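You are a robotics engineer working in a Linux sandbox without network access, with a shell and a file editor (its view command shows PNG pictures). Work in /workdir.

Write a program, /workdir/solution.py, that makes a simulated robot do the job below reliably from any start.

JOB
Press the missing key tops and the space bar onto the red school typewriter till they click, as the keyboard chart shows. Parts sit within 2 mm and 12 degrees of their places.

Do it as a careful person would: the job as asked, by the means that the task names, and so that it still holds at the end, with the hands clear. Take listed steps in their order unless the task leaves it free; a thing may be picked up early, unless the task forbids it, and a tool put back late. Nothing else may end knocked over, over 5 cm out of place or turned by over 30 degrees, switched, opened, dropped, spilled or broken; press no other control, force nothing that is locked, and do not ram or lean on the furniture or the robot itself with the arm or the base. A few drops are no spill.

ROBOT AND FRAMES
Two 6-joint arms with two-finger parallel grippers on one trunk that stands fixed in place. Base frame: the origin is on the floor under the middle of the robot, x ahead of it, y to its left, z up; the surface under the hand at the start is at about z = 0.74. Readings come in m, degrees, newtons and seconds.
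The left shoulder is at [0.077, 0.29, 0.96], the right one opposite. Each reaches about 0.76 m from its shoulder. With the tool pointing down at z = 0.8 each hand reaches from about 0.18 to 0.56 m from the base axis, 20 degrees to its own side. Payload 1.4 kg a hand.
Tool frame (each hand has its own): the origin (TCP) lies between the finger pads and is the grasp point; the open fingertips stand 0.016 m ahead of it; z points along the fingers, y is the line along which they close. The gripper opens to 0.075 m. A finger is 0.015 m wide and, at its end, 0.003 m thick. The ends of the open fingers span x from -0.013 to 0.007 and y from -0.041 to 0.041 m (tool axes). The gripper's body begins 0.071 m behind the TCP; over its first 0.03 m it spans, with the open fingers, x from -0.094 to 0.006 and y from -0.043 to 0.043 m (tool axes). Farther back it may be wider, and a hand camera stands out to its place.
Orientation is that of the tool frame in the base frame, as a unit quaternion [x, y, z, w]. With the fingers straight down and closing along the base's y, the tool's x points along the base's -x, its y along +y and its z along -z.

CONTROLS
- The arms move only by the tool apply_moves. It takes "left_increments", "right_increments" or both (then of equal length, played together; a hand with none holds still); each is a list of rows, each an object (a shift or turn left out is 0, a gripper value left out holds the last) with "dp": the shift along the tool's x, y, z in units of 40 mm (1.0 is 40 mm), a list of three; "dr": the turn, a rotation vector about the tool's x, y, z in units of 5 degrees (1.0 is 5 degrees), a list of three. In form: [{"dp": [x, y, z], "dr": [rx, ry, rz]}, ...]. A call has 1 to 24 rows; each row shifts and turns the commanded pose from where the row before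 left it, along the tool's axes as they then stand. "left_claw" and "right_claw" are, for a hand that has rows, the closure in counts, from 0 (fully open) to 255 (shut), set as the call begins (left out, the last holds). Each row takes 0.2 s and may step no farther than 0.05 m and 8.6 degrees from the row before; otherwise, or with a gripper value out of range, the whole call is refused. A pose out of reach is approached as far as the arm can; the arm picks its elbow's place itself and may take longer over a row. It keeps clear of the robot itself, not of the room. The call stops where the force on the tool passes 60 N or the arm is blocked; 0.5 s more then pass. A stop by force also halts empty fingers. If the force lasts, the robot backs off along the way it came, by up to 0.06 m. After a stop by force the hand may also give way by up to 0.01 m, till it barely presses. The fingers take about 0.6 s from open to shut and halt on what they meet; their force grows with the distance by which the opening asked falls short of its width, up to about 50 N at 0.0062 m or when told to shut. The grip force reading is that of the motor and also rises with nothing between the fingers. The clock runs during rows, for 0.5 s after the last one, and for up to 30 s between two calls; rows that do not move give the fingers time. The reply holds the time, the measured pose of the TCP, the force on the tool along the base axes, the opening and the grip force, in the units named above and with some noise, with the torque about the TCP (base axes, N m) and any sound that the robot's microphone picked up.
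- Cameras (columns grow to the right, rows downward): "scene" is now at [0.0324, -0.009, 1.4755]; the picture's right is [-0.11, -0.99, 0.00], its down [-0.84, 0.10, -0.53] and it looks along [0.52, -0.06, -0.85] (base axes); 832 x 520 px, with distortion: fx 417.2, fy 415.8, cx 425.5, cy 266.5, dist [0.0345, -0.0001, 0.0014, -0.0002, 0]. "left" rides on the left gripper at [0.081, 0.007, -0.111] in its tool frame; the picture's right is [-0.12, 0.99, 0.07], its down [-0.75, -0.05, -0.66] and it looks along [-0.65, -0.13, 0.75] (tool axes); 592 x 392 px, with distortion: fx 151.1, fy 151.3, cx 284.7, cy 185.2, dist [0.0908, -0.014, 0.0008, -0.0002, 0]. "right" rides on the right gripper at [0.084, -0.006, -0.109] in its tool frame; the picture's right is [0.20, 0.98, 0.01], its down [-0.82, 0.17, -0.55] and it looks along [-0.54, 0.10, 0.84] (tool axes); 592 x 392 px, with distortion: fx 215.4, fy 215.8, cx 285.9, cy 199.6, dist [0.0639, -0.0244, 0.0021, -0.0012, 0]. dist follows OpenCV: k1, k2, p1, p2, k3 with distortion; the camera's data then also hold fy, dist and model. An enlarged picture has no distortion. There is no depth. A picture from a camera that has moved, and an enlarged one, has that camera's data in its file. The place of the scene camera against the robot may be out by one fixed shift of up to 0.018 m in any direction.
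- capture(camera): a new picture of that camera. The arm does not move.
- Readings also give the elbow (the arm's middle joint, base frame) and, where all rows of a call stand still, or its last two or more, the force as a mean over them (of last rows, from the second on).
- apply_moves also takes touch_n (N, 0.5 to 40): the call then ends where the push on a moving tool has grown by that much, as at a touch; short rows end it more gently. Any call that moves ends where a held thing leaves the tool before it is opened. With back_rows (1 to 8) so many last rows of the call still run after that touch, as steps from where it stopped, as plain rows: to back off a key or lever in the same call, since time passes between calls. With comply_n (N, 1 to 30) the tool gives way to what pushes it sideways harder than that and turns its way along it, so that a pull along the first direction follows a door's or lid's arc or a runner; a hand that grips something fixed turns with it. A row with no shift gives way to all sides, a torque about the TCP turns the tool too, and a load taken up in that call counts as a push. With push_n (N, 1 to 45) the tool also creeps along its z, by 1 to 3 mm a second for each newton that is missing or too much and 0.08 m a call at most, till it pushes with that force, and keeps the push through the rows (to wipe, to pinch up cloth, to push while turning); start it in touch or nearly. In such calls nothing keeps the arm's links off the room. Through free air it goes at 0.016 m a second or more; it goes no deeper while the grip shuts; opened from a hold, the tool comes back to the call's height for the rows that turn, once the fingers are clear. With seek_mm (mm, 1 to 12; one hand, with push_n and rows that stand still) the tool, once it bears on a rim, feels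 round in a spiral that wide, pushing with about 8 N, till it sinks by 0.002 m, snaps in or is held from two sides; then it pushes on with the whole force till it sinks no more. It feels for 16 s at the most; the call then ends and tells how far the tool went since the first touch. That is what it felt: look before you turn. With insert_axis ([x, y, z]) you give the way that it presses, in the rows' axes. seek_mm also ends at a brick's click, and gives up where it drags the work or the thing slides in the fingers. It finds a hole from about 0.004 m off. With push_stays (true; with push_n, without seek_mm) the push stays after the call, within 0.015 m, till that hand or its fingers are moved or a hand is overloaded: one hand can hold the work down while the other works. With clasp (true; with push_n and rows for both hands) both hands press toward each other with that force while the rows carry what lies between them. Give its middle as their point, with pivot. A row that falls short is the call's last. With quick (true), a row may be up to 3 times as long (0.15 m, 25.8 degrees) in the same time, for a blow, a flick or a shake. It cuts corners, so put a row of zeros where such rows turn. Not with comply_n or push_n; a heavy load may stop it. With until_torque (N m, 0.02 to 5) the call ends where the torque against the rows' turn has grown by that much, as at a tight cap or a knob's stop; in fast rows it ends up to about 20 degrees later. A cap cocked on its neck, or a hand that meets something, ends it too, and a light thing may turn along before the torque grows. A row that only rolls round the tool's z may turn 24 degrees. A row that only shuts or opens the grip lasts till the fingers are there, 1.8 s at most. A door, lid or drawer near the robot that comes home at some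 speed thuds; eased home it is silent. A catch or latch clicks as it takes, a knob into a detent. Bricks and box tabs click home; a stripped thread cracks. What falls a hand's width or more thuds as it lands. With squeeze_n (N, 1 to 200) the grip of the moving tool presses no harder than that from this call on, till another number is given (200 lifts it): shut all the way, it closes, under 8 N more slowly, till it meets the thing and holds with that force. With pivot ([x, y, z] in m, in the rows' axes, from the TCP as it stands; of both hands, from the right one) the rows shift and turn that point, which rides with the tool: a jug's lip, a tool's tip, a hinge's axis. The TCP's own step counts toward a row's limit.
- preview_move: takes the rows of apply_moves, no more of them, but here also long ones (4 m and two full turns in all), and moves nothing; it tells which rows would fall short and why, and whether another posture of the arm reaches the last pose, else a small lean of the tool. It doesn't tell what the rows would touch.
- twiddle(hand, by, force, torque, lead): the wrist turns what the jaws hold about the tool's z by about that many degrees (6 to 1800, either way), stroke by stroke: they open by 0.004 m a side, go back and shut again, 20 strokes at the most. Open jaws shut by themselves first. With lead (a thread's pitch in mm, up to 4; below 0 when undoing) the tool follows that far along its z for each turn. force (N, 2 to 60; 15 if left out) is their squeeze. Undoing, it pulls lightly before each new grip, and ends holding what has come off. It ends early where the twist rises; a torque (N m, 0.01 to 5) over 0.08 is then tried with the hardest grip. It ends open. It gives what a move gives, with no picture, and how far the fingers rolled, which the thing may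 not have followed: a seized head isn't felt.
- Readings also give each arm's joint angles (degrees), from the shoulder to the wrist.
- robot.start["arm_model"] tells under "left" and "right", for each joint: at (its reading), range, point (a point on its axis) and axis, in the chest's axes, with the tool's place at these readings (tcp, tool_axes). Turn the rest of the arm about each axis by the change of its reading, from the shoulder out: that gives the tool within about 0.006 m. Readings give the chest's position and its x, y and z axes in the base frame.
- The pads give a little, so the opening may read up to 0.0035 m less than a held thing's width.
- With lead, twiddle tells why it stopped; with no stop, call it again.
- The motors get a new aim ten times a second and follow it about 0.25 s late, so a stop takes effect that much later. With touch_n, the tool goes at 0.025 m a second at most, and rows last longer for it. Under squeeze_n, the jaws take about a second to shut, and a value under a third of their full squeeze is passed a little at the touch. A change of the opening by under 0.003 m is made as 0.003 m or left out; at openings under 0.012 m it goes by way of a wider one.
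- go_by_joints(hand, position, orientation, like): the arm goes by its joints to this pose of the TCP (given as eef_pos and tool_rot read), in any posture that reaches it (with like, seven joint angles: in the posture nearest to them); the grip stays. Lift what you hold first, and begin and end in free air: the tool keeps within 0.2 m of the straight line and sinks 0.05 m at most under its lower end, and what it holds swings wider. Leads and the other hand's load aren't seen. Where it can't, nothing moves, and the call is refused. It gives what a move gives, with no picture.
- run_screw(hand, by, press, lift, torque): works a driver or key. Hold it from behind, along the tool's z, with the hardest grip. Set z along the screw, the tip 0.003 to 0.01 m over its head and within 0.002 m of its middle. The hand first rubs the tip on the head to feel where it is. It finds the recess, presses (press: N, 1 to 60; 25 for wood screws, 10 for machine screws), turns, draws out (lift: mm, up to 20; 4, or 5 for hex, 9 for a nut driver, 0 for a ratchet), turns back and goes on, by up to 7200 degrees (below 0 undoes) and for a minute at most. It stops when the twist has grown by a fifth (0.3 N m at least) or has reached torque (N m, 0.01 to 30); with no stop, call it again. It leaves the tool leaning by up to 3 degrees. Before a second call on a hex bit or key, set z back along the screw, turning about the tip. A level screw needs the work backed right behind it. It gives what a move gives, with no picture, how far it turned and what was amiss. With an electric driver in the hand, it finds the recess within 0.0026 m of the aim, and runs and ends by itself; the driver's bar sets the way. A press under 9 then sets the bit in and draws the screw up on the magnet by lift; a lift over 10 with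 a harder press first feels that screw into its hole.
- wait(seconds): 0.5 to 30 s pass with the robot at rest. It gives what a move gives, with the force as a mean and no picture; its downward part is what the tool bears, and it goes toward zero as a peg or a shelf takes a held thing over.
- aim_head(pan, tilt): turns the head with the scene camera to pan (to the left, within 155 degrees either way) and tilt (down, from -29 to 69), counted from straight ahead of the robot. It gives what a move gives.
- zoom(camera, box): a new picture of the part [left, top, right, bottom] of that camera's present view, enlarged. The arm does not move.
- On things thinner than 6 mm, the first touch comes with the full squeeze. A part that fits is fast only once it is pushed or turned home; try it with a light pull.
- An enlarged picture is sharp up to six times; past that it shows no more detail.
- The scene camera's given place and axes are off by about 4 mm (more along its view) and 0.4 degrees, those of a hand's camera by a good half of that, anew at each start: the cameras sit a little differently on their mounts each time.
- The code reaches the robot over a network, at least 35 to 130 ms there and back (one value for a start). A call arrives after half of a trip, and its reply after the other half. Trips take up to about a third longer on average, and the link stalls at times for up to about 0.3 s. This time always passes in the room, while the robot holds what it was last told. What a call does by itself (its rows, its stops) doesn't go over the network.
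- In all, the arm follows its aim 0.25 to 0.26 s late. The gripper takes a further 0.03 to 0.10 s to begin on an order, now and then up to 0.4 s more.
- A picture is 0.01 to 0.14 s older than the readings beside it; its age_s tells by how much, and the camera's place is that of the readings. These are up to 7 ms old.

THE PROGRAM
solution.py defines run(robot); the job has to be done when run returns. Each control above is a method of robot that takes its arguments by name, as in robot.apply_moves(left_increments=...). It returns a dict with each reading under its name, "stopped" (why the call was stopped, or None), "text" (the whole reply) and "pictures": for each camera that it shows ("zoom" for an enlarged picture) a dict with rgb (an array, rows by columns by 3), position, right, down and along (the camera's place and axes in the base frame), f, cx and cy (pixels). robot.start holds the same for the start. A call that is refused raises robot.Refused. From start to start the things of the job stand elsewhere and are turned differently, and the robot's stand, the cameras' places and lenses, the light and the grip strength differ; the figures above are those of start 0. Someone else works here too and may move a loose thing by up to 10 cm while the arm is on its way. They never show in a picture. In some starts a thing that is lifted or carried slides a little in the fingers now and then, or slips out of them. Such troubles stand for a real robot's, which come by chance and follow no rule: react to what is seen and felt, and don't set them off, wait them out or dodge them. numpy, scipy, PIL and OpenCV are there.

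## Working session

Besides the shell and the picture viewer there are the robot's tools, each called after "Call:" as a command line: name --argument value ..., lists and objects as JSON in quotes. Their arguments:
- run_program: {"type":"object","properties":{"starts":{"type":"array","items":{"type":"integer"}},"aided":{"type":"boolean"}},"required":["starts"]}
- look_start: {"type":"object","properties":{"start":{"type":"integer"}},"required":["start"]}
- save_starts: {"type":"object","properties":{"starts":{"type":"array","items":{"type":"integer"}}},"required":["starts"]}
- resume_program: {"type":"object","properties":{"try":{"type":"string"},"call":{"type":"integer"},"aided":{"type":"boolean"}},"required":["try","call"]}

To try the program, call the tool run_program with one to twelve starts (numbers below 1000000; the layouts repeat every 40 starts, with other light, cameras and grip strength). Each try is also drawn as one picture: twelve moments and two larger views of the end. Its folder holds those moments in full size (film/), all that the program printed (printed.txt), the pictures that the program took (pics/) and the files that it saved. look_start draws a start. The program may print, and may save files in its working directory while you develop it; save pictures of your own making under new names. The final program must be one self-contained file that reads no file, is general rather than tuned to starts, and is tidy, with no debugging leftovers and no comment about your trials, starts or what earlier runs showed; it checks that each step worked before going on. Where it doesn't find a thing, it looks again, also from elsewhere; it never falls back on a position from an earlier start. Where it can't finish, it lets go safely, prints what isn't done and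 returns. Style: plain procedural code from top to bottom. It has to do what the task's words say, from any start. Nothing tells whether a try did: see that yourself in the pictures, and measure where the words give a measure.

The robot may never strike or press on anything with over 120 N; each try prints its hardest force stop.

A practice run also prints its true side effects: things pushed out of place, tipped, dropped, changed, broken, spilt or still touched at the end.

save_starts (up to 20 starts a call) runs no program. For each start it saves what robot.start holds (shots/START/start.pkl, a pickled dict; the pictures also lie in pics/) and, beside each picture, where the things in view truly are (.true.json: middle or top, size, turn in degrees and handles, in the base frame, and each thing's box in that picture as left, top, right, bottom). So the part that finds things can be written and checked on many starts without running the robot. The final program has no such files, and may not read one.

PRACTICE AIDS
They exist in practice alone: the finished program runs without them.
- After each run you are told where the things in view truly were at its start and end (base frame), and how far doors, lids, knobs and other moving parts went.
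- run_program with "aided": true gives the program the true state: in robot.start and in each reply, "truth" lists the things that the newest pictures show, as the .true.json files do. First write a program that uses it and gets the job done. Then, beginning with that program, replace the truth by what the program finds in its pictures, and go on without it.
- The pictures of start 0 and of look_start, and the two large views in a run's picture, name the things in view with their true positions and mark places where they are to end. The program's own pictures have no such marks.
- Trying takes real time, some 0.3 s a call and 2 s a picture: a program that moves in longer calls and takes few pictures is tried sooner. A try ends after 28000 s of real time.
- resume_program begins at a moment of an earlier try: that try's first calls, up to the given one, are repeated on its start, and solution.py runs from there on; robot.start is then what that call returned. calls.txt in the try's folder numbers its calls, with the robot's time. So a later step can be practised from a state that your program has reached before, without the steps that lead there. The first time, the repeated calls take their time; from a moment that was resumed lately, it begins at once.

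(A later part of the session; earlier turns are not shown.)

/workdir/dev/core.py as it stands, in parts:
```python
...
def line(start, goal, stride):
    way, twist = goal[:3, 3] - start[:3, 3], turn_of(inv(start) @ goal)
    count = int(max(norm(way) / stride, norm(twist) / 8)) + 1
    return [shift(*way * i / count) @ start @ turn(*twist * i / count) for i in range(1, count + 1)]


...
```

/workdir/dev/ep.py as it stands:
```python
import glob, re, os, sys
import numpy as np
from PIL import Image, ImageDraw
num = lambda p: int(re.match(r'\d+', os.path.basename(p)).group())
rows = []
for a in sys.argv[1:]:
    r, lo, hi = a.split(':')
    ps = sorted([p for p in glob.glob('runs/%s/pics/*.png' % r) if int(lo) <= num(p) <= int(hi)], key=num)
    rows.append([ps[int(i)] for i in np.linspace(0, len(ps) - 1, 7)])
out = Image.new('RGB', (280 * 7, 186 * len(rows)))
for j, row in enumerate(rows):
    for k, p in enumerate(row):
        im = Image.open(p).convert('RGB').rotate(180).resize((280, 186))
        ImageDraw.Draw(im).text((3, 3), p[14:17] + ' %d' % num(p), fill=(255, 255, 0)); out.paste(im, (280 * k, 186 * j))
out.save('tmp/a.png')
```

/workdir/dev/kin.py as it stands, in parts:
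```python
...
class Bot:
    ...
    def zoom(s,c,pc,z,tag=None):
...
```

View /workdir/tmp/a.png

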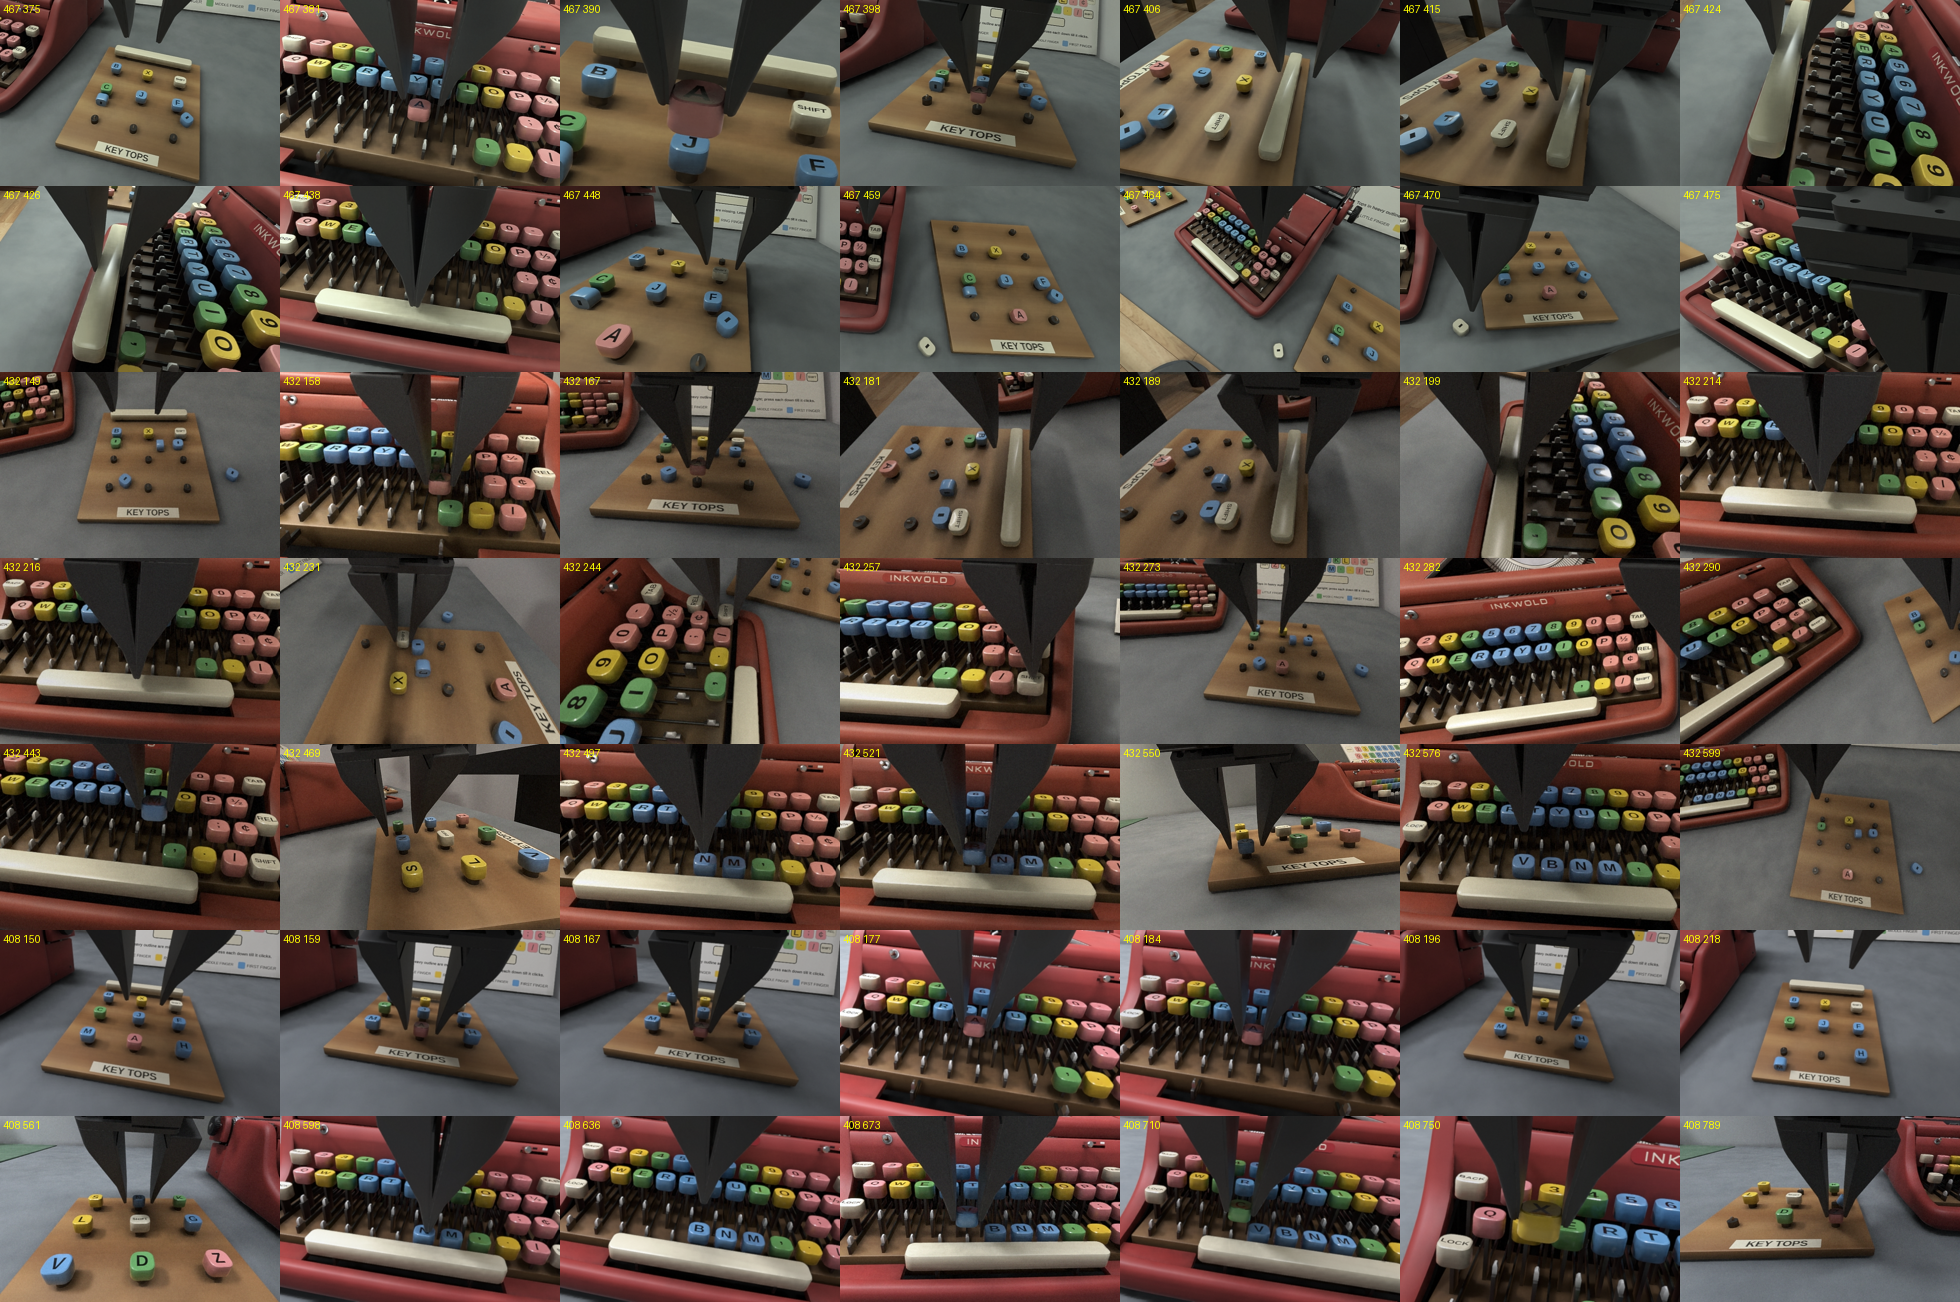

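```bash
cd /workdir && grep -n "def slide_rack" -B32 -A48 dev/p6.py; grep -n "^def pick" -A62 dev/p5.py; python3 dev/ep.py 053_start408:190:218 053_start432:122:149 054_start467:346:375; sed -n 165,200p runs/053_start408/calls.txt | tr '\n' ';'
```

```text
231-
232-
233-def hardship(job, pose):
234-    """What makes the work harder with the typewriter at this pose: changes of hands, slants, places out of reach."""
235-    keyboard = moved(job.keyboard, pose @ inv(job.keyboard.level))
236-    trial = SimpleNamespace(**{**vars(job), "working": None, "keyboard": keyboard})
237-    total, side_grips = 300 * (plan_pull(trial, job.parts[0], 9) is None), 0
238-    for part in job.parts:
239-        if part.on is not None and part.on is not job.keyboard:
240-            source = moved(part.on, shift(*plan_push(job, part.on))), part.place
241-            carry, press = direct_carry(trial, part, source), plan_press(trial, part)
242-            total += np.clip((52 - carry.merit) / 2.5, 0, 12) + max(48 - press.merit, 0) / 5 + 300 * (press.room < 12)
243-            side_grips += sideways(carry.grip)
244-            if carry.room < 10 and part.name in GLYPHS:
245-                carry = carry_via(trial, part, source, lone_stems(trial, job.parts[-8::3]))
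246-                total += 300 if carry.room < 10 else max(30 - carry.merit, 0)
247-    return total + 12 * max(side_grips - 9, 0)
248-
249-
250-def slide_typewriter(job):
251-    """If the hands cannot work well on the typewriter as it stands, turn it to the robot and draw it near."""
252-    keep_in_sight(job, max(HANDS, key=lambda hand: HANDS[hand] * job.keyboard.level[1, 3]), job.keyboard)
253-    if hardship(job, job.keyboard.level) < 100:
254-        return
255-    for _ in range(40):
256-        strokes = plan_strokes(job)
257-        note(job, "STROKES", job.keyboard.level[:3, 3], yaw_of(job.keyboard.level), [(s[0], len(s[3]), round(yaw_of(s[3][-1]))) for s in strokes], plan_strokes.info, time.process_time())  #D
258-        if not strokes:
259-            return
260-        attempt(job, drag, job.keyboard, *strokes[0])
261-
262-
263:def slide_rack(job, rack, way):
264-    """Slide a rack some way over the table, by the bare peg that best leads it."""
265-    goal = shift(*(way + 3 * unit(way)) @ rack.level[:3, :3])
266-    pegs = [peg @ shift(z=PEG_TOP) for _, peg in bare_pegs(job, [rack])]
267-    if not pegs:
268-        raise Setback("its rack has no bare peg to slide it by")
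269-    holds = [(quarter, hand, peg, grip_pose(quarter, lean, 7))
270-             for quarter, hand, peg, lean in product((0, 35, -35), HANDS, pegs, (20, 30, 40, 10))]
271-    merits = [2 * min(ease(job, hand, rack, peg, grip), ease(job, hand, rack, goal @ peg, grip))
272-              + lead_of(peg[:3, 3], rack, way) - abs(quarter) / 2 for quarter, hand, peg, grip in holds]
273-    _, hand, peg, grip = holds[np.argmax(merits)]
274-    note(job, "RACK", way, hand, peg[:2, 3], _, max(merits))  #D
275-    drag(job, rack, hand, peg @ grip, 25, line(shift(), goal, 20))
276-
277-
98:def pick(job, hand, part, grip):
99-    """Take a part, well centred so as not to jog the others. Returns the tool's pose in the part's frame."""
100-    thing, place, width = part.on, part.place, width_in(job, part, grip)
101-    between_rows = thing is job.keyboard and part.name in GLYPHS and sideways(grip)
102-    spare = 4 if between_rows else 7 if thing is job.keyboard else 11
103-    view = approach(job, hand, thing, place, grip, 35, width + spare)
104-    if part.name in GLYPHS:
105-        inspect(job, hand, part, view)
106-    if between_rows:
107-        align(job, hand, thing, place, shift(y=-1) @ grip, 16, (1, 0.7, 3, 3, 3, 3))
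108-        align(job, hand, thing, place, shift(y=-1.3) @ grip, 0.5, (0.8, 1.1, 1, 2, 2, 2))
109-    else:
110-        align(job, hand, thing, place, grip, 9, (spare / 4.4, spare / 4.4, 3, 3, 3, 3))
111-        align(job, hand, thing, place, grip, 0, (*0.8 - 0.45 * abs(grip[:2, 1]), 0.6, 2, 2, 2))
112-    play(job, hand, [{}] * 2, 0, squeeze_n=6)
113-    if opening(job, hand) > width + 0.7:
114-        play(job, hand, [{}] * 5, 0)
115-    if abs(opening(job, hand) - width) > 1.2 or look(job, hand, thing, place[:3, 3], NEAR) is None:
116-        note(job, " opening", opening(job, hand))  #D
117-        play(job, hand, [{}] * 4, width + spare)
118-        raise Setback("the fingers did not close on it")
119-    part.on, part.clicked, part.askew = hand, False, False
120-    held = inv(tool_pose(job, hand)) @ rigid(frame_of(job, thing, hand) @ place)
121-    note(job, " gripped", opening(job, hand), width, job.now[hand + "_grip_force"], held[:3, 3], turn_of(held @ grip), *job.info)  #D
122-    squared = turn(y=turn_of(held @ grip)[1]) @ inv(grip)
123-    squared[:3, 3] = held[:3, 3] * [1, 0, 1]
124-    lift(job, hand, thing, 35, 5, width=0, squeeze_n=12 if part.name in GLYPHS else 20)
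125-    return inv(squared)
126-
127-
128-def check_hold(job, hand, part, grip):
129-    """The grip, corrected by how far the part has slid up or down in the fingers, and how clearly its letter shows."""
130-    if part.name not in GLYPHS:
131-        return grip, 1
132-    pose = tool_pose(job, hand) @ inv(grip) @ scaled(job.size)
133-    view = snap(job, hand, pose[:3, 3], 8)
134-    pickle.dump(dict(n=job.shots, held=pose, name=part.name), job.dump)  #D
135-    score, offset = match_glyph(view, pose, part.name, 9)
136-    note(job, " held #%d" % job.shots, opening(job, hand), job.now[hand + "_grip_force"], score, offset)  #D
137-    if score > 0.56 and abs(offset @ grip[:3, 1]) < 1.5:
138-        grip = shift(z=-rise_of(pose, view.eye, offset)) @ grip
139-    return grip, score
140-
141-
142-def listen(job, part):
143-    """A snap tells that a part went home. After a pop, it and its neighbours have to be pressed again."""
144-    heard = " ".join(job.sounds)
145-    job.sounds.clear()
146-    if "pop" in heard:
147-        for other in parts_near(job, part.place, 70):
148-            other.clicked = other.pressed = False
149-    elif "snap" in heard and at_seat(job, part):
150-        part.clicked = True
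151-
152-
153-def release(job, hand, part, thing, place):
154-    """Let a part go. Fingers that are hemmed in by other keys may take it along, so shut them above it to see."""
155-    part.on, part.place = thing, place
156-    play(job, hand, [{}] * 4, opening(job, hand) + 4.5)
157-    note(job, " released", job.now[hand + "_force"], opening(job, hand))  #D
158-    lift(job, hand, thing, 22, 4)
159-    note(job, " lifted", opening(job, hand))  #D
160-    play(job, hand, [{}] * 4, 0)
165 181.5 s apply_moves;166 181.6 s zoom;167 183.6 s apply_moves;168 183.7 s zoom;169 184.9 s apply_moves;170 184.9 s zoom;171 186.0 s apply_moves;172 186.0 s zoom;173 187.0 s apply_moves;174 187.1 s zoom;175 188.1 s apply_moves;176 188.2 s zoom;177 189.0 s apply_moves;178 189.1 s zoom;179 189.9 s apply_moves;180 193.2 s apply_moves;181 194.4 s apply_moves;182 195.4 s apply_moves;183 196.3 s apply_moves;184 197.3 s apply_moves;185 198.1 s apply_moves;186 199.1 s apply_moves;187 200.6 s apply_moves;188 203.4 s apply_moves;189 204.8 s apply_moves;190 204.9 s zoom;191 208.2 s apply_moves;192 208.2 s zoom;193 210.1 s apply_moves;194 210.1 s zoom;195 211.5 s apply_moves;196 211.6 s zoom;197 213.0 s apply_moves;198 213.1 s zoom;199 214.5 s apply_moves;200 214.5 s zoom;
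```

View /workdir/tmp/a.png

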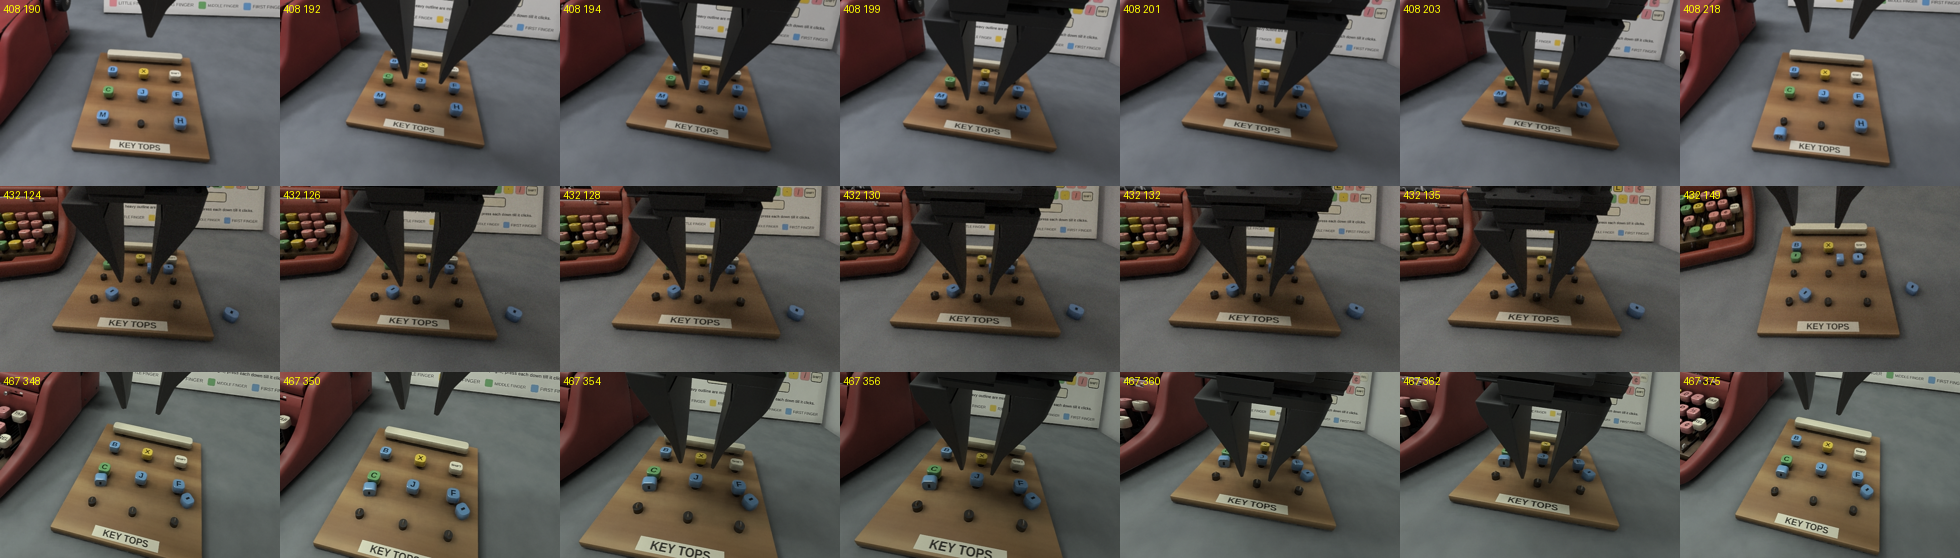

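```bash
cd /workdir && python3 dev/ep.py 053_start432:76:98 054_start467:305:326 053_start411:648:662 053_start408:772:792; sed -n 22,50p runs/053_start432/calls.txt | tr '\n' ';'; grep -n "^def play" -A30 dev/p2.py
```

```text
22 18.4 s apply_moves;23 18.5 s zoom;24 18.7 s zoom;25 20.9 s apply_moves;26 21.0 s zoom;27 23.2 s apply_moves;28 23.3 s zoom;29 24.8 s apply_moves;30 27.8 s apply_moves;31 29.7 s apply_moves;32 29.8 s zoom;33 32.0 s apply_moves;34 32.1 s zoom;35 32.3 s zoom;36 33.6 s apply_moves;37 33.7 s zoom;38 33.8 s zoom;39 35.3 s apply_moves;40 35.4 s zoom;41 35.6 s zoom;42 37.8 s apply_moves;43 37.9 s zoom;44 40.1 s apply_moves;45 40.2 s zoom;46 41.6 s apply_moves;47 44.3 s apply_moves;48 44.4 s zoom;49 47.7 s apply_moves;50 47.8 s zoom;51:def play(job, hand, rows, width=None, **options):
52-    if width is not None:
53-        options[hand + "_claw"] = int(np.clip(round(255 * (1 - width / 75)), 0, 255))
54-    for first in range(0, len(rows), 24):
55-        job.now = job.robot.apply_moves(**{hand + "_increments": rows[first:first + 24]}, **options)
56-        job.sounds.append(str(job.now.get("heard") or ""))
57-        extra = {k: v for k, v in job.now.items() if not k.startswith(("left_", "right_", "chest", "head", "stopped in", "stops so")) and k not in ("text", "pictures", "truth", "clock") and v is not None and "joints allow" not in k}  #D
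58-        extra and note(job, "  !", str(extra).replace("the commanded pose is now the measured one", "").replace("the force on the tool changed by as much as was asked; the commanded pose now lies on the row's line, as far along as the tool got", "touch").replace("approached as far as the arm can", "")[:300])  #D
59-        for part in job.parts:
60-            if part.on == hand and (opening(job, hand) < 7 or "left the tool" in job.now["text"]):
61-                part.on, part.place = None, tool_pose(job, hand)
62-                raise Setback("it slipped from the fingers")
63-        if job.now["stopped"] or "out of reach" in job.now["text"]:
64-            break
65-
66-
67-def follow(job, hand, poses, width=None, **options):
68-    rows = []
69-    for before, after in zip([tool_pose(job, hand)] + poses, poses):
70-        step = inv(before) @ after
71-        rows.append({"dp": (step[:3, 3] / 40).tolist(), "dr": (turn_of(step) / 5).tolist()})
72-    play(job, hand, rows, width, **options)
73-
74-
75-def line(start, goal, stride):
76-    way, twist = goal[:3, 3] - start[:3, 3], turn_of(inv(start) @ goal)
77-    count = int(max(norm(way) / stride, norm(twist) / 8)) + 1
78-    return [shift(*way * i / count) @ start @ turn(*twist * i / count) for i in range(1, count + 1)]
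79-
80-
81-def move(job, hand, goal, stride=10, width=None, **options):
```

View /workdir/tmp/a.png

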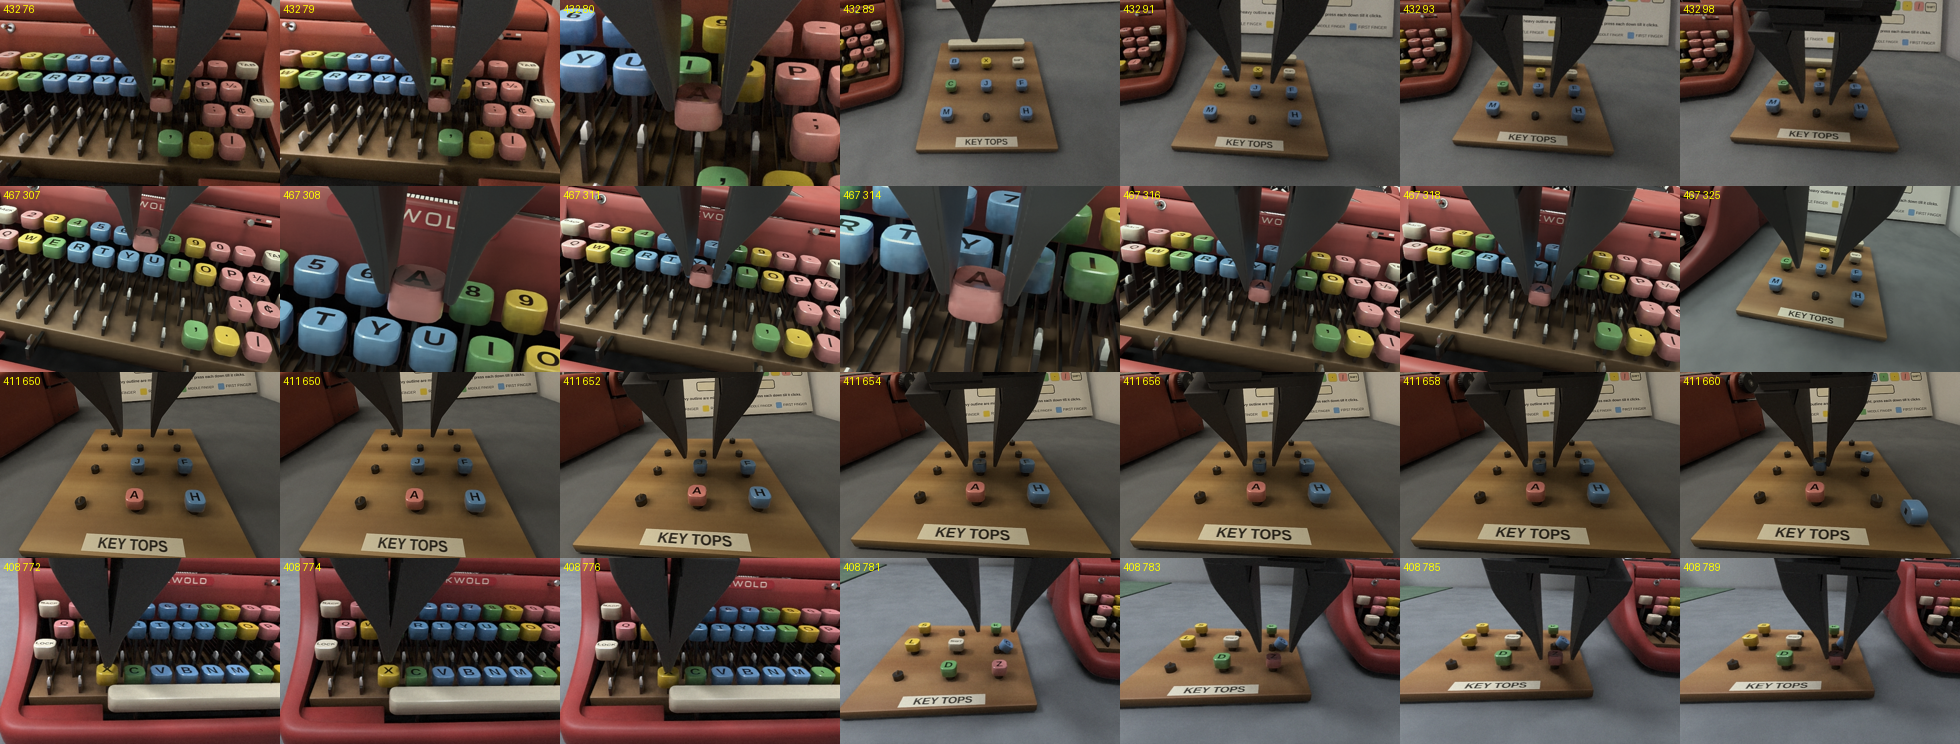

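```bash
cd /workdir && grep -n "^def drag" -B2 -A60 dev/p6.py; sed -n 88,118p runs/053_start432/calls.txt | tr '\n' ';'; echo; sed -n 298,325p runs/054_start467/calls.txt | tr '\n' ';'; echo; grep -l " RACK" runs/04[6-9]_*/log.txt runs/05[0-2]_*/log.txt | wc -l; f=$(grep -l " RACK" runs/052_*/log.txt | head -1); echo $f; grep -m1 " RACK" -A32 $f | cut -c1-200
```

```text
170-
171-
172:def drag(job, thing, hand, grip, width, glide):
173-    """Take a thing with a grip and slide it over the table through the poses of a glide."""
174-    thing.failed.append((hand, grip))
175-    keep_in_sight(job, hand, thing)
176-    make_room(job, hand)
177-    held = take_hold(job, hand, thing, grip, width)
178-    before = thing.level
179-    if held:
180-        haul(job, hand, thing, glide)
181-        note(job, " eased", opening(job, hand), job.now[hand + "_force"], job.now[hand + "_wrist_torque"])  #D
182-    play(job, hand, [{}] * 4, opening(job, hand) + 16)
183-    move(job, hand, tool_pose(job, hand) @ shift(z=-75), 7)
184-    keep_in_sight(job, hand, thing)
185-    note(job, " slid", thing.level[:3, 3], yaw_of(thing.level), *job.info, *[(t["centre"], t["yaw"]) for t in job.truth or [] if "typew" in t["name"]])  #D
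186-    thing.slid = thing.slid + (apply(thing.level, thing.middle) - apply(before, thing.middle)) * [1, 1, 0]
187-    if not held or norm(((thing.level - before) @ grip)[:2, 3]) < 10:
188-        raise Setback("it could not be slid within reach")
189-    thing.failed.clear()
190-
191-
192-def moved(thing, change):
193-    return SimpleNamespace(level=change @ thing.level, seen={hand: change @ pose for hand, pose in thing.seen.items()})
194-
195-
196-def to_shoulders(rack):
197-    return sorted(((shoulder_of(hand) - rack.level[:3, 3]) * [1, 1, 0] for hand in HANDS), key=norm)
198-
199-
200-def plan_push(job, rack):
201-    """The way outward for a rack whose keys lie so near a shoulder that the hand has no room above them."""
202-    inward = to_shoulders(rack)[0]
203-    cramped = norm(inward) < 340 and norm(inward + rack.slid) < 240 and bool(parts_on(job, rack))
204-    return cramped * (inward - 375 * unit(inward))
205-
206-
207-def plan_pull(job, part, room):
208-    """The shortest pull on its rack that lets a part be carried: zero if it needs none, None if none helps."""
209-    rack = part.on
210-    if not any(rack is other for other in job.racks) or plan_carry(job, part, rack).room > room:
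211-        return np.zeros(3)
212-    ways = [length * unit(inward) for inward, length in product(to_shoulders(rack), (25, 35, 45, 60, 80))]
213-    for way in [-rack.slid] + ways:
214-        on_table = apply(inv(bench_of(job)), rack.level[:3, 3] + way)[1] > -85
215-        if on_table and plan_carry(job, part, moved(rack, shift(*way))).room > 14:
216-            return way
217-    return None
218-
219-
220-def plan_slide(job, part):
221-    """The rack that has to be slid before a part can be carried, and its way, or None."""
222-    room = min(3 + 3 * len(part.failed), 9) if part.name in GLYPHS else 9
223-    slides = [(rack, plan_push(job, rack)) for rack in job.racks] + [(part.on, plan_pull(job, part, room))]
224-    return next((slide for slide in slides if np.any(slide[1])), None)
225-
226-
227-def lead_of(peg, rack, way):
228-    """How well a peg suits for sliding its rack: best far ahead of the middle, and not beside it."""
229-    ahead = unit(way @ rack.level[:3, :3])
230-    return np.dot(peg, ahead) / 5 - abs(np.cross(peg, ahead)[2]) / 2
231-
232-
88 84.3 s zoom;89 85.1 s apply_moves;90 85.2 s zoom;91 86.1 s apply_moves;92 89.5 s apply_moves;93 90.7 s apply_moves;94 91.7 s apply_moves;95 92.7 s apply_moves;96 93.6 s apply_moves;97 95.2 s apply_moves;98 98.0 s apply_moves;99 99.5 s apply_moves;100 99.6 s zoom;101 100.5 s apply_moves;102 100.6 s zoom;103 102.1 s apply_moves;104 102.2 s zoom;105 104.2 s apply_moves;106 104.3 s zoom;107 105.6 s apply_moves;108 105.7 s zoom;109 106.7 s apply_moves;110 106.8 s zoom;111 107.9 s apply_moves;112 108.0 s zoom;113 109.0 s apply_moves;114 109.1 s zoom;115 110.0 s apply_moves;116 110.1 s zoom;117 110.9 s apply_moves;118 114.3 s apply_moves;
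298 338.2 s zoom;299 339.2 s apply_moves;300 339.3 s zoom;301 340.3 s apply_moves;302 340.4 s zoom;303 341.2 s apply_moves;304 341.3 s zoom;305 342.1 s apply_moves;306 345.4 s apply_moves;307 346.6 s apply_moves;308 347.6 s apply_moves;309 349.2 s apply_moves;310 350.8 s apply_moves;311 353.6 s apply_moves;312 355.0 s apply_moves;313 355.0 s zoom;314 355.9 s apply_moves;315 356.0 s zoom;316 357.5 s apply_moves;317 357.6 s zoom;318 359.4 s apply_moves;319 359.4 s zoom;320 360.9 s apply_moves;321 361.0 s zoom;322 362.0 s apply_moves;323 362.1 s zoom;324 364.4 s apply_moves;325 364.4 s zoom;
18
runs/052_start388/log.txt
 124.0 RACK [-34.66   4.87   0.  ] right [  0.   -41.69] 0 77.04
 127.1  overlook right #53 (13, 15, 38, 38, 0.14) [-1.1, -0.4, -2.2]
 137.5  at handle [ -0.   -43.65   4.76] 20.0 [0.19 0.92 0.42] [-1.3, -0.5, 0.8] #60 (12, 12, 38, 38, 0.08) [-0.1, -0.2, -0.2]
 141.0  hold #62 7.3 [-1.0, -0.4, 0.7]
 143.3  haul 2 [ 0.6 -0.6  2.4] [ 0.02  0.24 -0.01] 7.3 [0.5, -0.7, -2.1] 1.6
 144.3  haul 1 [ 1.07 -0.75  2.82] [ 0.04  0.49 -0.03] 7.3 [1.7, 0.3, -1.9] 3.5
 145.3  haul 0 [ 0.44 -0.47  2.56] [-0.07  0.5  -0.01] 7.3 [2.4, -0.4, -2.6] 4.1
 147.1  eased 7.3 [-0.9, -0.3, 1.2] [-0.04, -0.02, -0.02]
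 152.9  overlook right #63 (14, 15, 38, 38, 0.14) [0.7, 0.2, -2.8]
 152.9  slid [ 476.81 -359.02  768.22] -102.15 #63 (14, 15, 38, 38, 0.14) [0.7, 0.2, -2.8] ([0.546, -0.052, 0.818], -93.0)
 152.9 PART A right 35.0 0.0 28.0 [  0.   -41.69] 17.2
 156.0  approach 35 #64 (23, 23, 0, 0, 0.09) [-0.7, -0.2, -1.5]
 156.0  inspect #64 0.97 [ 0.1  -0.22  0.  ] -0.19
 158.0  align 9 [-0.37  0.44 -0.15] [ 0.21 -0.02  0.15] #65 (19, 19, 0, 0, 0.09) [-0.0, -0.1, 1.0] m1 a0
 159.5  align 0 [-0.65 -1.15  0.75] [-0.28 -0.07 -0.43] #66 (17, 17, 0, 0, 0.09) [0.6, 0.2, 0.1] m1 a0
 161.0  align 0 [ 0.04  0.42 -1.06] [-0.25 -0.14 -0.11] #67 (17, 17, 0, 0, 0.09) [0.3, 0.2, 0.0] m1 a1
 162.5  align 0 [ 0.58 -0.02 -0.28] [0.26 0.05 0.16] #68 (17, 17, 0, 0, 0.09) [-0.6, -0.5, -0.1] m1 a2
 164.0  align 0 [-0.38 -0.55 -0.5 ] [-0.05 -0.16  0.17] #69 (17, 17, 0, 0, 0.09) [0.2, 0.4, 0.5] m1 a3
 166.2  gripped 13.3 13.61 5.9 [ 1.61 -0.38 11.95] [-0.07  0.01  0.22] #70 (15, 16, 0, 0, 0.1) [-0.4, -0.4, -0.7]
 171.2  approach 45 #71 (12, 14, 38, 38, 0.08) [-3.3, -0.4, 1.2]
 171.2  held #72 13.1 9.1 0.76 [ 0.17 -3.65  0.  ]
 173.2  align 16 [-2.21 -1.12  1.28] [-0.17 -0.39  0.24] #73 (10, 12, 38, 38, 0.08) [2.3, 0.1, 0.3] m1 a0
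 174.8  align 8.5 [ 0.32 -0.06 -0.33] [0.04 0.17 0.1 ] #74 (12, 14, 38, 38, 0.07) [0.1, 0.2, 0.3] m1 a0
 174.8  held #75 13.1 9.6 0.77 [-0.12  0.23  0.  ]
 176.4  lower 0 [0.27 0.98 2.63] [-0.05  0.16  0.12] [1.9, 0.7, -0.7] #76 (12, 14, 38, 38, 0.07) [-1.1, 0.2, 0.3]
 178.1  released [0.5, 0.3, -1.0] 18.0
 179.9  lifted 18.0
 181.9 PART space bar right 25.79 -90.0 10.0 [   8.  -124.6] 17.93
 186.0  approach 35 #77 (13, 16, 35, 35, 0.16) [-4.6, -0.1, 0.6]
 188.1  align 9 [-2.13  0.76 -0.78] [ 0.11  0.45 -0.21] #78 (12, 15, 30, 30, 0.17) [2.1, -0.2, 0.6] m1 a0
 189.7  align 0 [-0.25  0.27  0.94] [-0.04 -0.08  0.17] #79 (12, 15, 28, 28, 0.17) [-0.2, 0.4, 0.3] m1 a0
 191.2  align 0 [ 0.19 -0.36 -1.  ] [-0.01 -0.07  0.03] #80 (12, 15, 27, 27, 0.16) [0.1, 0.1, 0.5] m1 a1
 192.7  align 0 [ 0.22 -0.18  0.37] [-0.02 -0.06 -0.01] #81 (12, 15, 28, 28, 0.17) [-0.7, -0.0, 0.0] m1 a2
```

```bash
cd /workdir && sed -n 112,170p dev/p6.py; for f in $(grep -l " RACK" runs/04[6-9]_*/log.txt runs/05[0-2]_*/log.txt); do echo "$f: $(grep -c ' RACK' $f) pulls; setbacks: $(grep SETBACK $f | cut -c1-60 | head -3 | tr '\n' '|')"; done; python3 dev/ep.py 053_start432:98:124 054_start467:327:350 053_start408:196:222
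```

```text
    travel(job, hand, above(job, hand, thing, grip, shift(), -75), width)
    if grip[2, 3] > ROLLER[2] - 20:
        sight_knob(job, hand, grip)
    descend(job, hand, thing, grip, shift(), (-45, -30, -20, -12, -6, -2, 0))
    snap(job, hand, tool_pose(job, hand)[:3, 3], 2)  #D
    note(job, " at handle", grip[:3, 3], np.degrees(np.arcsin(-grip[2, 0])), deviation(job, hand, thing, grip, shift())[:3, 3], job.now[hand + "_force"], *job.info)  #D
    play(job, hand, [{}] * 8, 0, squeeze_n=6)
    snap(job, hand, tool_pose(job, hand)[:3, 3], 3); note(job, " hold #%d" % job.shots, opening(job, hand), job.now[hand + "_force"])  #D
    return 2 < opening(job, hand) < 0.8 * width


def level_motion(start, end):
    """What a motion of the hand amounts to for a thing that stays on the table."""
    return shift(*end[:2, 3]) @ turn(z=turn_of(end @ inv(start))[2]) @ shift(*-start[:2, 3])


def haul(job, hand, thing, glide):
    """Bring the gripped thing along a glide. It slides more easily if the hand takes some of its weight.

    The arm is soft, so its aim has to run ahead, and is taken back at the end.
    """
    start = tool_pose(job, hand)
    way = [start] + [thing.level @ step @ inv(thing.level) @ start for step in glide]
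    stood = frame_of(job, thing, hand)
    squeeze, rises = (48, (0, 16)) if thing is job.keyboard else (15, (4, 9))
    thing.seen = {hand: thing.seen.get(hand, thing.level)}
    play(job, hand, [{}] * 3, 0, squeeze_n=squeeze)
    aim = shift(z=rises[0]) @ start
    move(job, hand, aim, 3)
    for _ in range(len(way) + 4):
        reached = tool_pose(job, hand)
        aim = reached if job.now["stopped"] else aim
        ahead = way[1 + np.argmin([norm((pose - reached)[:3, 3]) for pose in way]):]
        note(job, " haul", len(ahead), (aim - reached)[:3, 3], turn_of(inv(aim) @ reached), opening(job, hand), job.now[hand + "_force"], reached[2, 3] - start[2, 3])  #D
        if opening(job, hand) < 2:
            break
        remember(thing, hand, level_motion(start, reached) @ stood)
        if not ahead or "limit" in str(job.now["stopped"]) or norm((aim - reached)[:3, 3]) > 100:
            break
        force = job.now[hand + "_force"]
        level = np.clip(reached[2, 3] + 0.6 * (force[2] + norm(force[:2]) / 2), *start[2, 3] + np.array(rises))
        goal = shift(z=level - ahead[0][2, 3]) @ ahead[0]
        aim = aim @ inv(reached) @ goal
        move(job, hand, goal, 11)
    if not job.now["stopped"]:
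        move(job, hand, tool_pose(job, hand) @ inv(aim) @ tool_pose(job, hand))
    if opening(job, hand) > 2:
        move(job, hand, shift(z=start[2, 3] - 1 - tool_pose(job, hand)[2, 3]) @ tool_pose(job, hand), 3)
        remember(thing, hand, level_motion(start, tool_pose(job, hand)) @ stood)


def keep_in_sight(job, hand, thing):
    """Keys that face away from one hand may show to the other. If not, the hand's own way tells where they went."""
    for looker in [hand] + [other for other in HANDS if other != hand and thing is job.keyboard]:
        with suppress(Setback):
            overlook(job, looker, thing)
            return
        thing.seen.pop(looker, None)

runs/046_start57/log.txt: 2 pulls; setbacks: 
runs/047_start137/log.txt: 2 pulls; setbacks:  253.4 SETBACK the fingers did not close on it|
runs/047_start177/log.txt: 2 pulls; setbacks:  265.9 SETBACK the fingers did not close on it| 280.4 SETBACK the fingers did not close on it| 294.9 SETBACK the fingers did not close on it|
runs/047_start208/log.txt: 2 pulls; setbacks: 
runs/047_start97/log.txt: 2 pulls; setbacks:  262.3 SETBACK the fingers did not close on it| 281.9 SETBACK the fingers did not close on it| 298.6 SETBACK the fingers did not close on it|
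runs/048_start217/log.txt: 21 pulls; setbacks:  239.3 SETBACK it could not be slid within reach| 353.8 SETBACK it could not be slid within reach| 421.8 SETBACK the hand did not get there|
runs/048_start227/log.txt: 2 pulls; setbacks: 
runs/048_start257/log.txt: 3 pulls; setbacks: 
runs/048_start97/log.txt: 3 pulls; setbacks:  239.7 SETBACK it slipped from the fingers| 269.0 SETBACK it fell and could not be picked up| 301.3 SETBACK it fell and could not be picked up|
runs/049_start217/log.txt: 2 pulls; setbacks: 
runs/049_start288/log.txt: 2 pulls; setbacks: 
runs/049_start297/log.txt: 3 pulls; setbacks: 
runs/049_start307/log.txt: 2 pulls; setbacks: 
runs/049_start312/log.txt: 2 pulls; setbacks: 
runs/050_start341/log.txt: 1 pulls; setbacks: 
runs/050_start343/log.txt: 1 pulls; setbacks:  720.8 SETBACK lost from sight| 726.6 SETBACK lost from sight| 778.1 SETBACK the hand could not be brought to its place|
runs/050_start344/log.txt: 2 pulls; setbacks: 
runs/052_start388/log.txt: 2 pulls; setbacks:  259.0 SETBACK it sits so high in the fingers that they woul| 267.9 SETBACK it sits so high in the fingers that they woul| 305.9 SETBACK it is no longer in its place|
```

View /workdir/tmp/a.png

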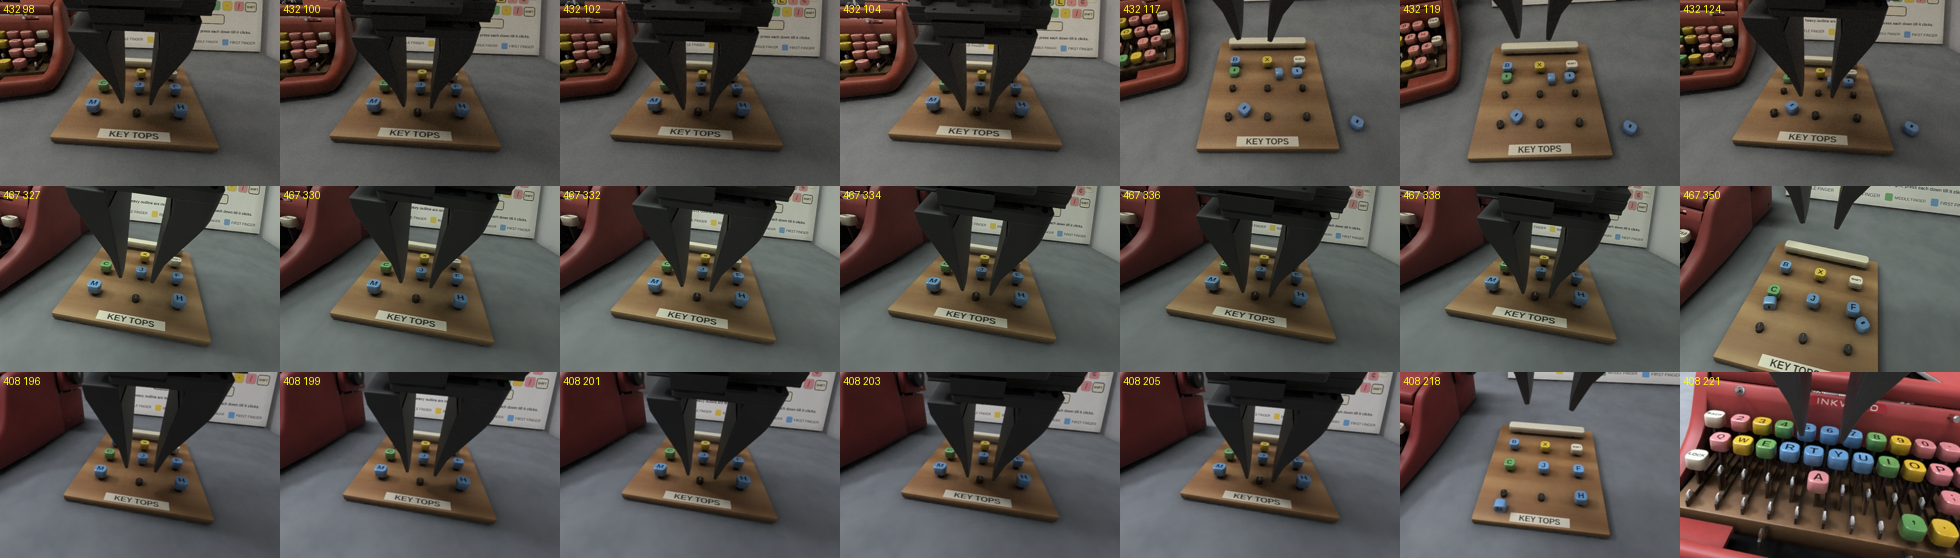

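```bash
cd /workdir && cmp solution.py runs/054_start442/solution.py && cp solution.py dev/good054.py && cat > solution.py <<'EOF'
def run(robot):
    s = robot.start
    print({k: s[k] for k in s if k.startswith("right_") and "joint" not in k and "elbow" not in k}, s.get("heard"), s.get("stopped"))
    print([line for line in s["text"].splitlines() if not line.startswith(("left_", "right_", "chest", "head"))])
    robot.zoom(camera="right", box=[150, 60, 450, 260])
EOF
```

```text
(no output)
```

Call:
resume_program --try "053_start432" --call 93

```text
start 432: the program ran to its end; ended at 91 s after 1 calls; force stops 0; side effects: key board right is still touched; picture: runs/055_start432/film.png
truly, at the start (base frame, m): red school typewriter middle [0.62, -0.035, 0.818], turned -73.0 degrees; space bar middle [0.613, -0.329, 0.764], turned 90.0 degrees; letter a key top middle [0.49, -0.33, 0.764], turned -90.0 degrees; letter s key top middle [0.521, 0.262, 0.764], turned -98.0 degrees; letter d key top middle [0.433, 0.227, 0.764], turned -98.0 degrees; letter f key top middle [0.531, -0.377, 0.764], turned -90.0 degrees; letter g key top middle [0.467, 0.175, 0.764], turned -98.0 degrees; letter h key top middle [0.49, -0.377, 0.764], turned -90.0 degrees; letter j key top middle [0.531, -0.33, 0.764], turned -90.0 degrees; letter k key top middle [0.508, 0.169, 0.764], turned -98.0 degrees; letter l key top middle [0.48, 0.268, 0.764], turned -98.0 degrees; letter z key top middle [0.426, 0.18, 0.764], turned -98.0 degrees; letter x key top middle [0.572, -0.33, 0.764], turned -90.0 degrees; letter c key top middle [0.531, -0.283, 0.764], turned -90.0 degrees; letter v key top middle [0.439, 0.274, 0.764], turned -98.0 degrees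; letter b key top middle [0.572, -0.283, 0.764], turned -90.0 degrees
truly, at the end (base frame, m): red school typewriter middle [0.62, -0.035, 0.818], turned -73.0 degrees; space bar middle [0.613, -0.329, 0.764], turned 90.0 degrees; letter a key top middle [0.555, -0.111, 0.789], turned -73.0 degrees; letter d key top middle [0.433, 0.227, 0.764], turned -98.0 degrees; letter f key top middle [0.531, -0.377, 0.764], turned -90.0 degrees; letter g key top middle [0.467, 0.175, 0.764], turned -98.0 degrees; letter h key top middle [0.49, -0.377, 0.764], turned -90.0 degrees; letter j key top middle [0.531, -0.33, 0.764], turned -90.0 degrees; letter k key top middle [0.508, 0.169, 0.764], turned -98.0 degrees; letter z key top middle [0.426, 0.18, 0.764], turned -98.0 degrees; letter x key top middle [0.572, -0.33, 0.764], turned -90.0 degrees; letter c key top middle [0.531, -0.283, 0.764], turned -90.0 degrees; letter b key top middle [0.572, -0.283, 0.764], turned -90.0 degrees; letter m key top middle [0.49, -0.283, 0.764], turned -90.0 degrees; shift key top middle [0.473, 0.221, 0.764], turned -98.0 degrees; shift key top middle [0.572, -0.377, 0.764], turned -90.0 degrees
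{'right_eef_pos': [0.4881, -0.3293, 0.7762], 'right_tool_rot': [0.007, 0.981, -0.025, 0.193], 'right_force': [-0.1, -0.2, 0.8], 'right_mean force': [-0.39, -0.1, 0.41], 'right_wrist_torque': [-0.03, 0.02, -0.02], 'right_width': 0.0078, 'right_grip_force': 32.4} None None
['clock: 90.7', "right joints allow a turn about the tool's z of: [120.0, -120.0]"]
```

Call:
resume_program --try "053_start432" --call 95

```text
start 432: the program ran to its end; ended at 93 s after 1 calls; force stops 0; side effects: key board right is still touched; picture: runs/056_start432/film.png
truly, at the start (base frame, m): red school typewriter middle [0.62, -0.035, 0.818], turned -73.0 degrees; space bar middle [0.613, -0.329, 0.764], turned 90.0 degrees; letter a key top middle [0.49, -0.33, 0.764], turned -90.0 degrees; letter s key top middle [0.521, 0.262, 0.764], turned -98.0 degrees; letter d key top middle [0.433, 0.227, 0.764], turned -98.0 degrees; letter f key top middle [0.531, -0.377, 0.764], turned -90.0 degrees; letter g key top middle [0.467, 0.175, 0.764], turned -98.0 degrees; letter h key top middle [0.49, -0.377, 0.764], turned -90.0 degrees; letter j key top middle [0.531, -0.33, 0.764], turned -90.0 degrees; letter k key top middle [0.508, 0.169, 0.764], turned -98.0 degrees; letter l key top middle [0.48, 0.268, 0.764], turned -98.0 degrees; letter z key top middle [0.426, 0.18, 0.764], turned -98.0 degrees; letter x key top middle [0.572, -0.33, 0.764], turned -90.0 degrees; letter c key top middle [0.531, -0.283, 0.764], turned -90.0 degrees; letter v key top middle [0.439, 0.274, 0.764], turned -98.0 degrees; letter b key top middle [0.572, -0.283, 0.764], turned -90.0 degrees
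truly, at the end (base frame, m): red school typewriter middle [0.62, -0.035, 0.818], turned -73.0 degrees; space bar middle [0.595, -0.328, 0.765], turned 90.0 degrees; letter a key top middle [0.555, -0.111, 0.789], turned -73.0 degrees; letter s key top middle [0.521, 0.262, 0.764], turned -98.0 degrees; letter d key top middle [0.433, 0.227, 0.764], turned -98.0 degrees; letter f key top middle [0.513, -0.375, 0.767], turned -90.0 degrees; letter g key top middle [0.467, 0.175, 0.764], turned -98.0 degrees; letter h key top middle [0.472, -0.376, 0.768], turned -90.0 degrees; letter j key top middle [0.513, -0.328, 0.767], turned -90.0 degrees; letter k key top middle [0.508, 0.169, 0.764], turned -98.0 degrees; letter l key top middle [0.48, 0.268, 0.764], turned -98.0 degrees; letter z key top middle [0.426, 0.18, 0.764], turned -98.0 degrees; letter x key top middle [0.554, -0.328, 0.765], turned -90.0 degrees; letter c key top middle [0.512, -0.281, 0.767], turned -90.0 degrees; letter v key top middle [0.439, 0.274, 0.764], turned -98.0 degrees; letter n key top middle [0.514, 0.216, 0.764], turned -98.0 degrees
{'right_eef_pos': [0.4699, -0.3273, 0.7812], 'right_tool_rot': [0.006, 0.981, -0.025, 0.193], 'right_force': [2.5, -0.6, -3.1], 'right_wrist_torque': [-0.01, -0.02, 0.02], 'right_width': 0.0078, 'right_grip_force': 32.2} None None
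['clock: 92.7', "right joints allow a turn about the tool's z of: [120.0, -120.0]"]
```

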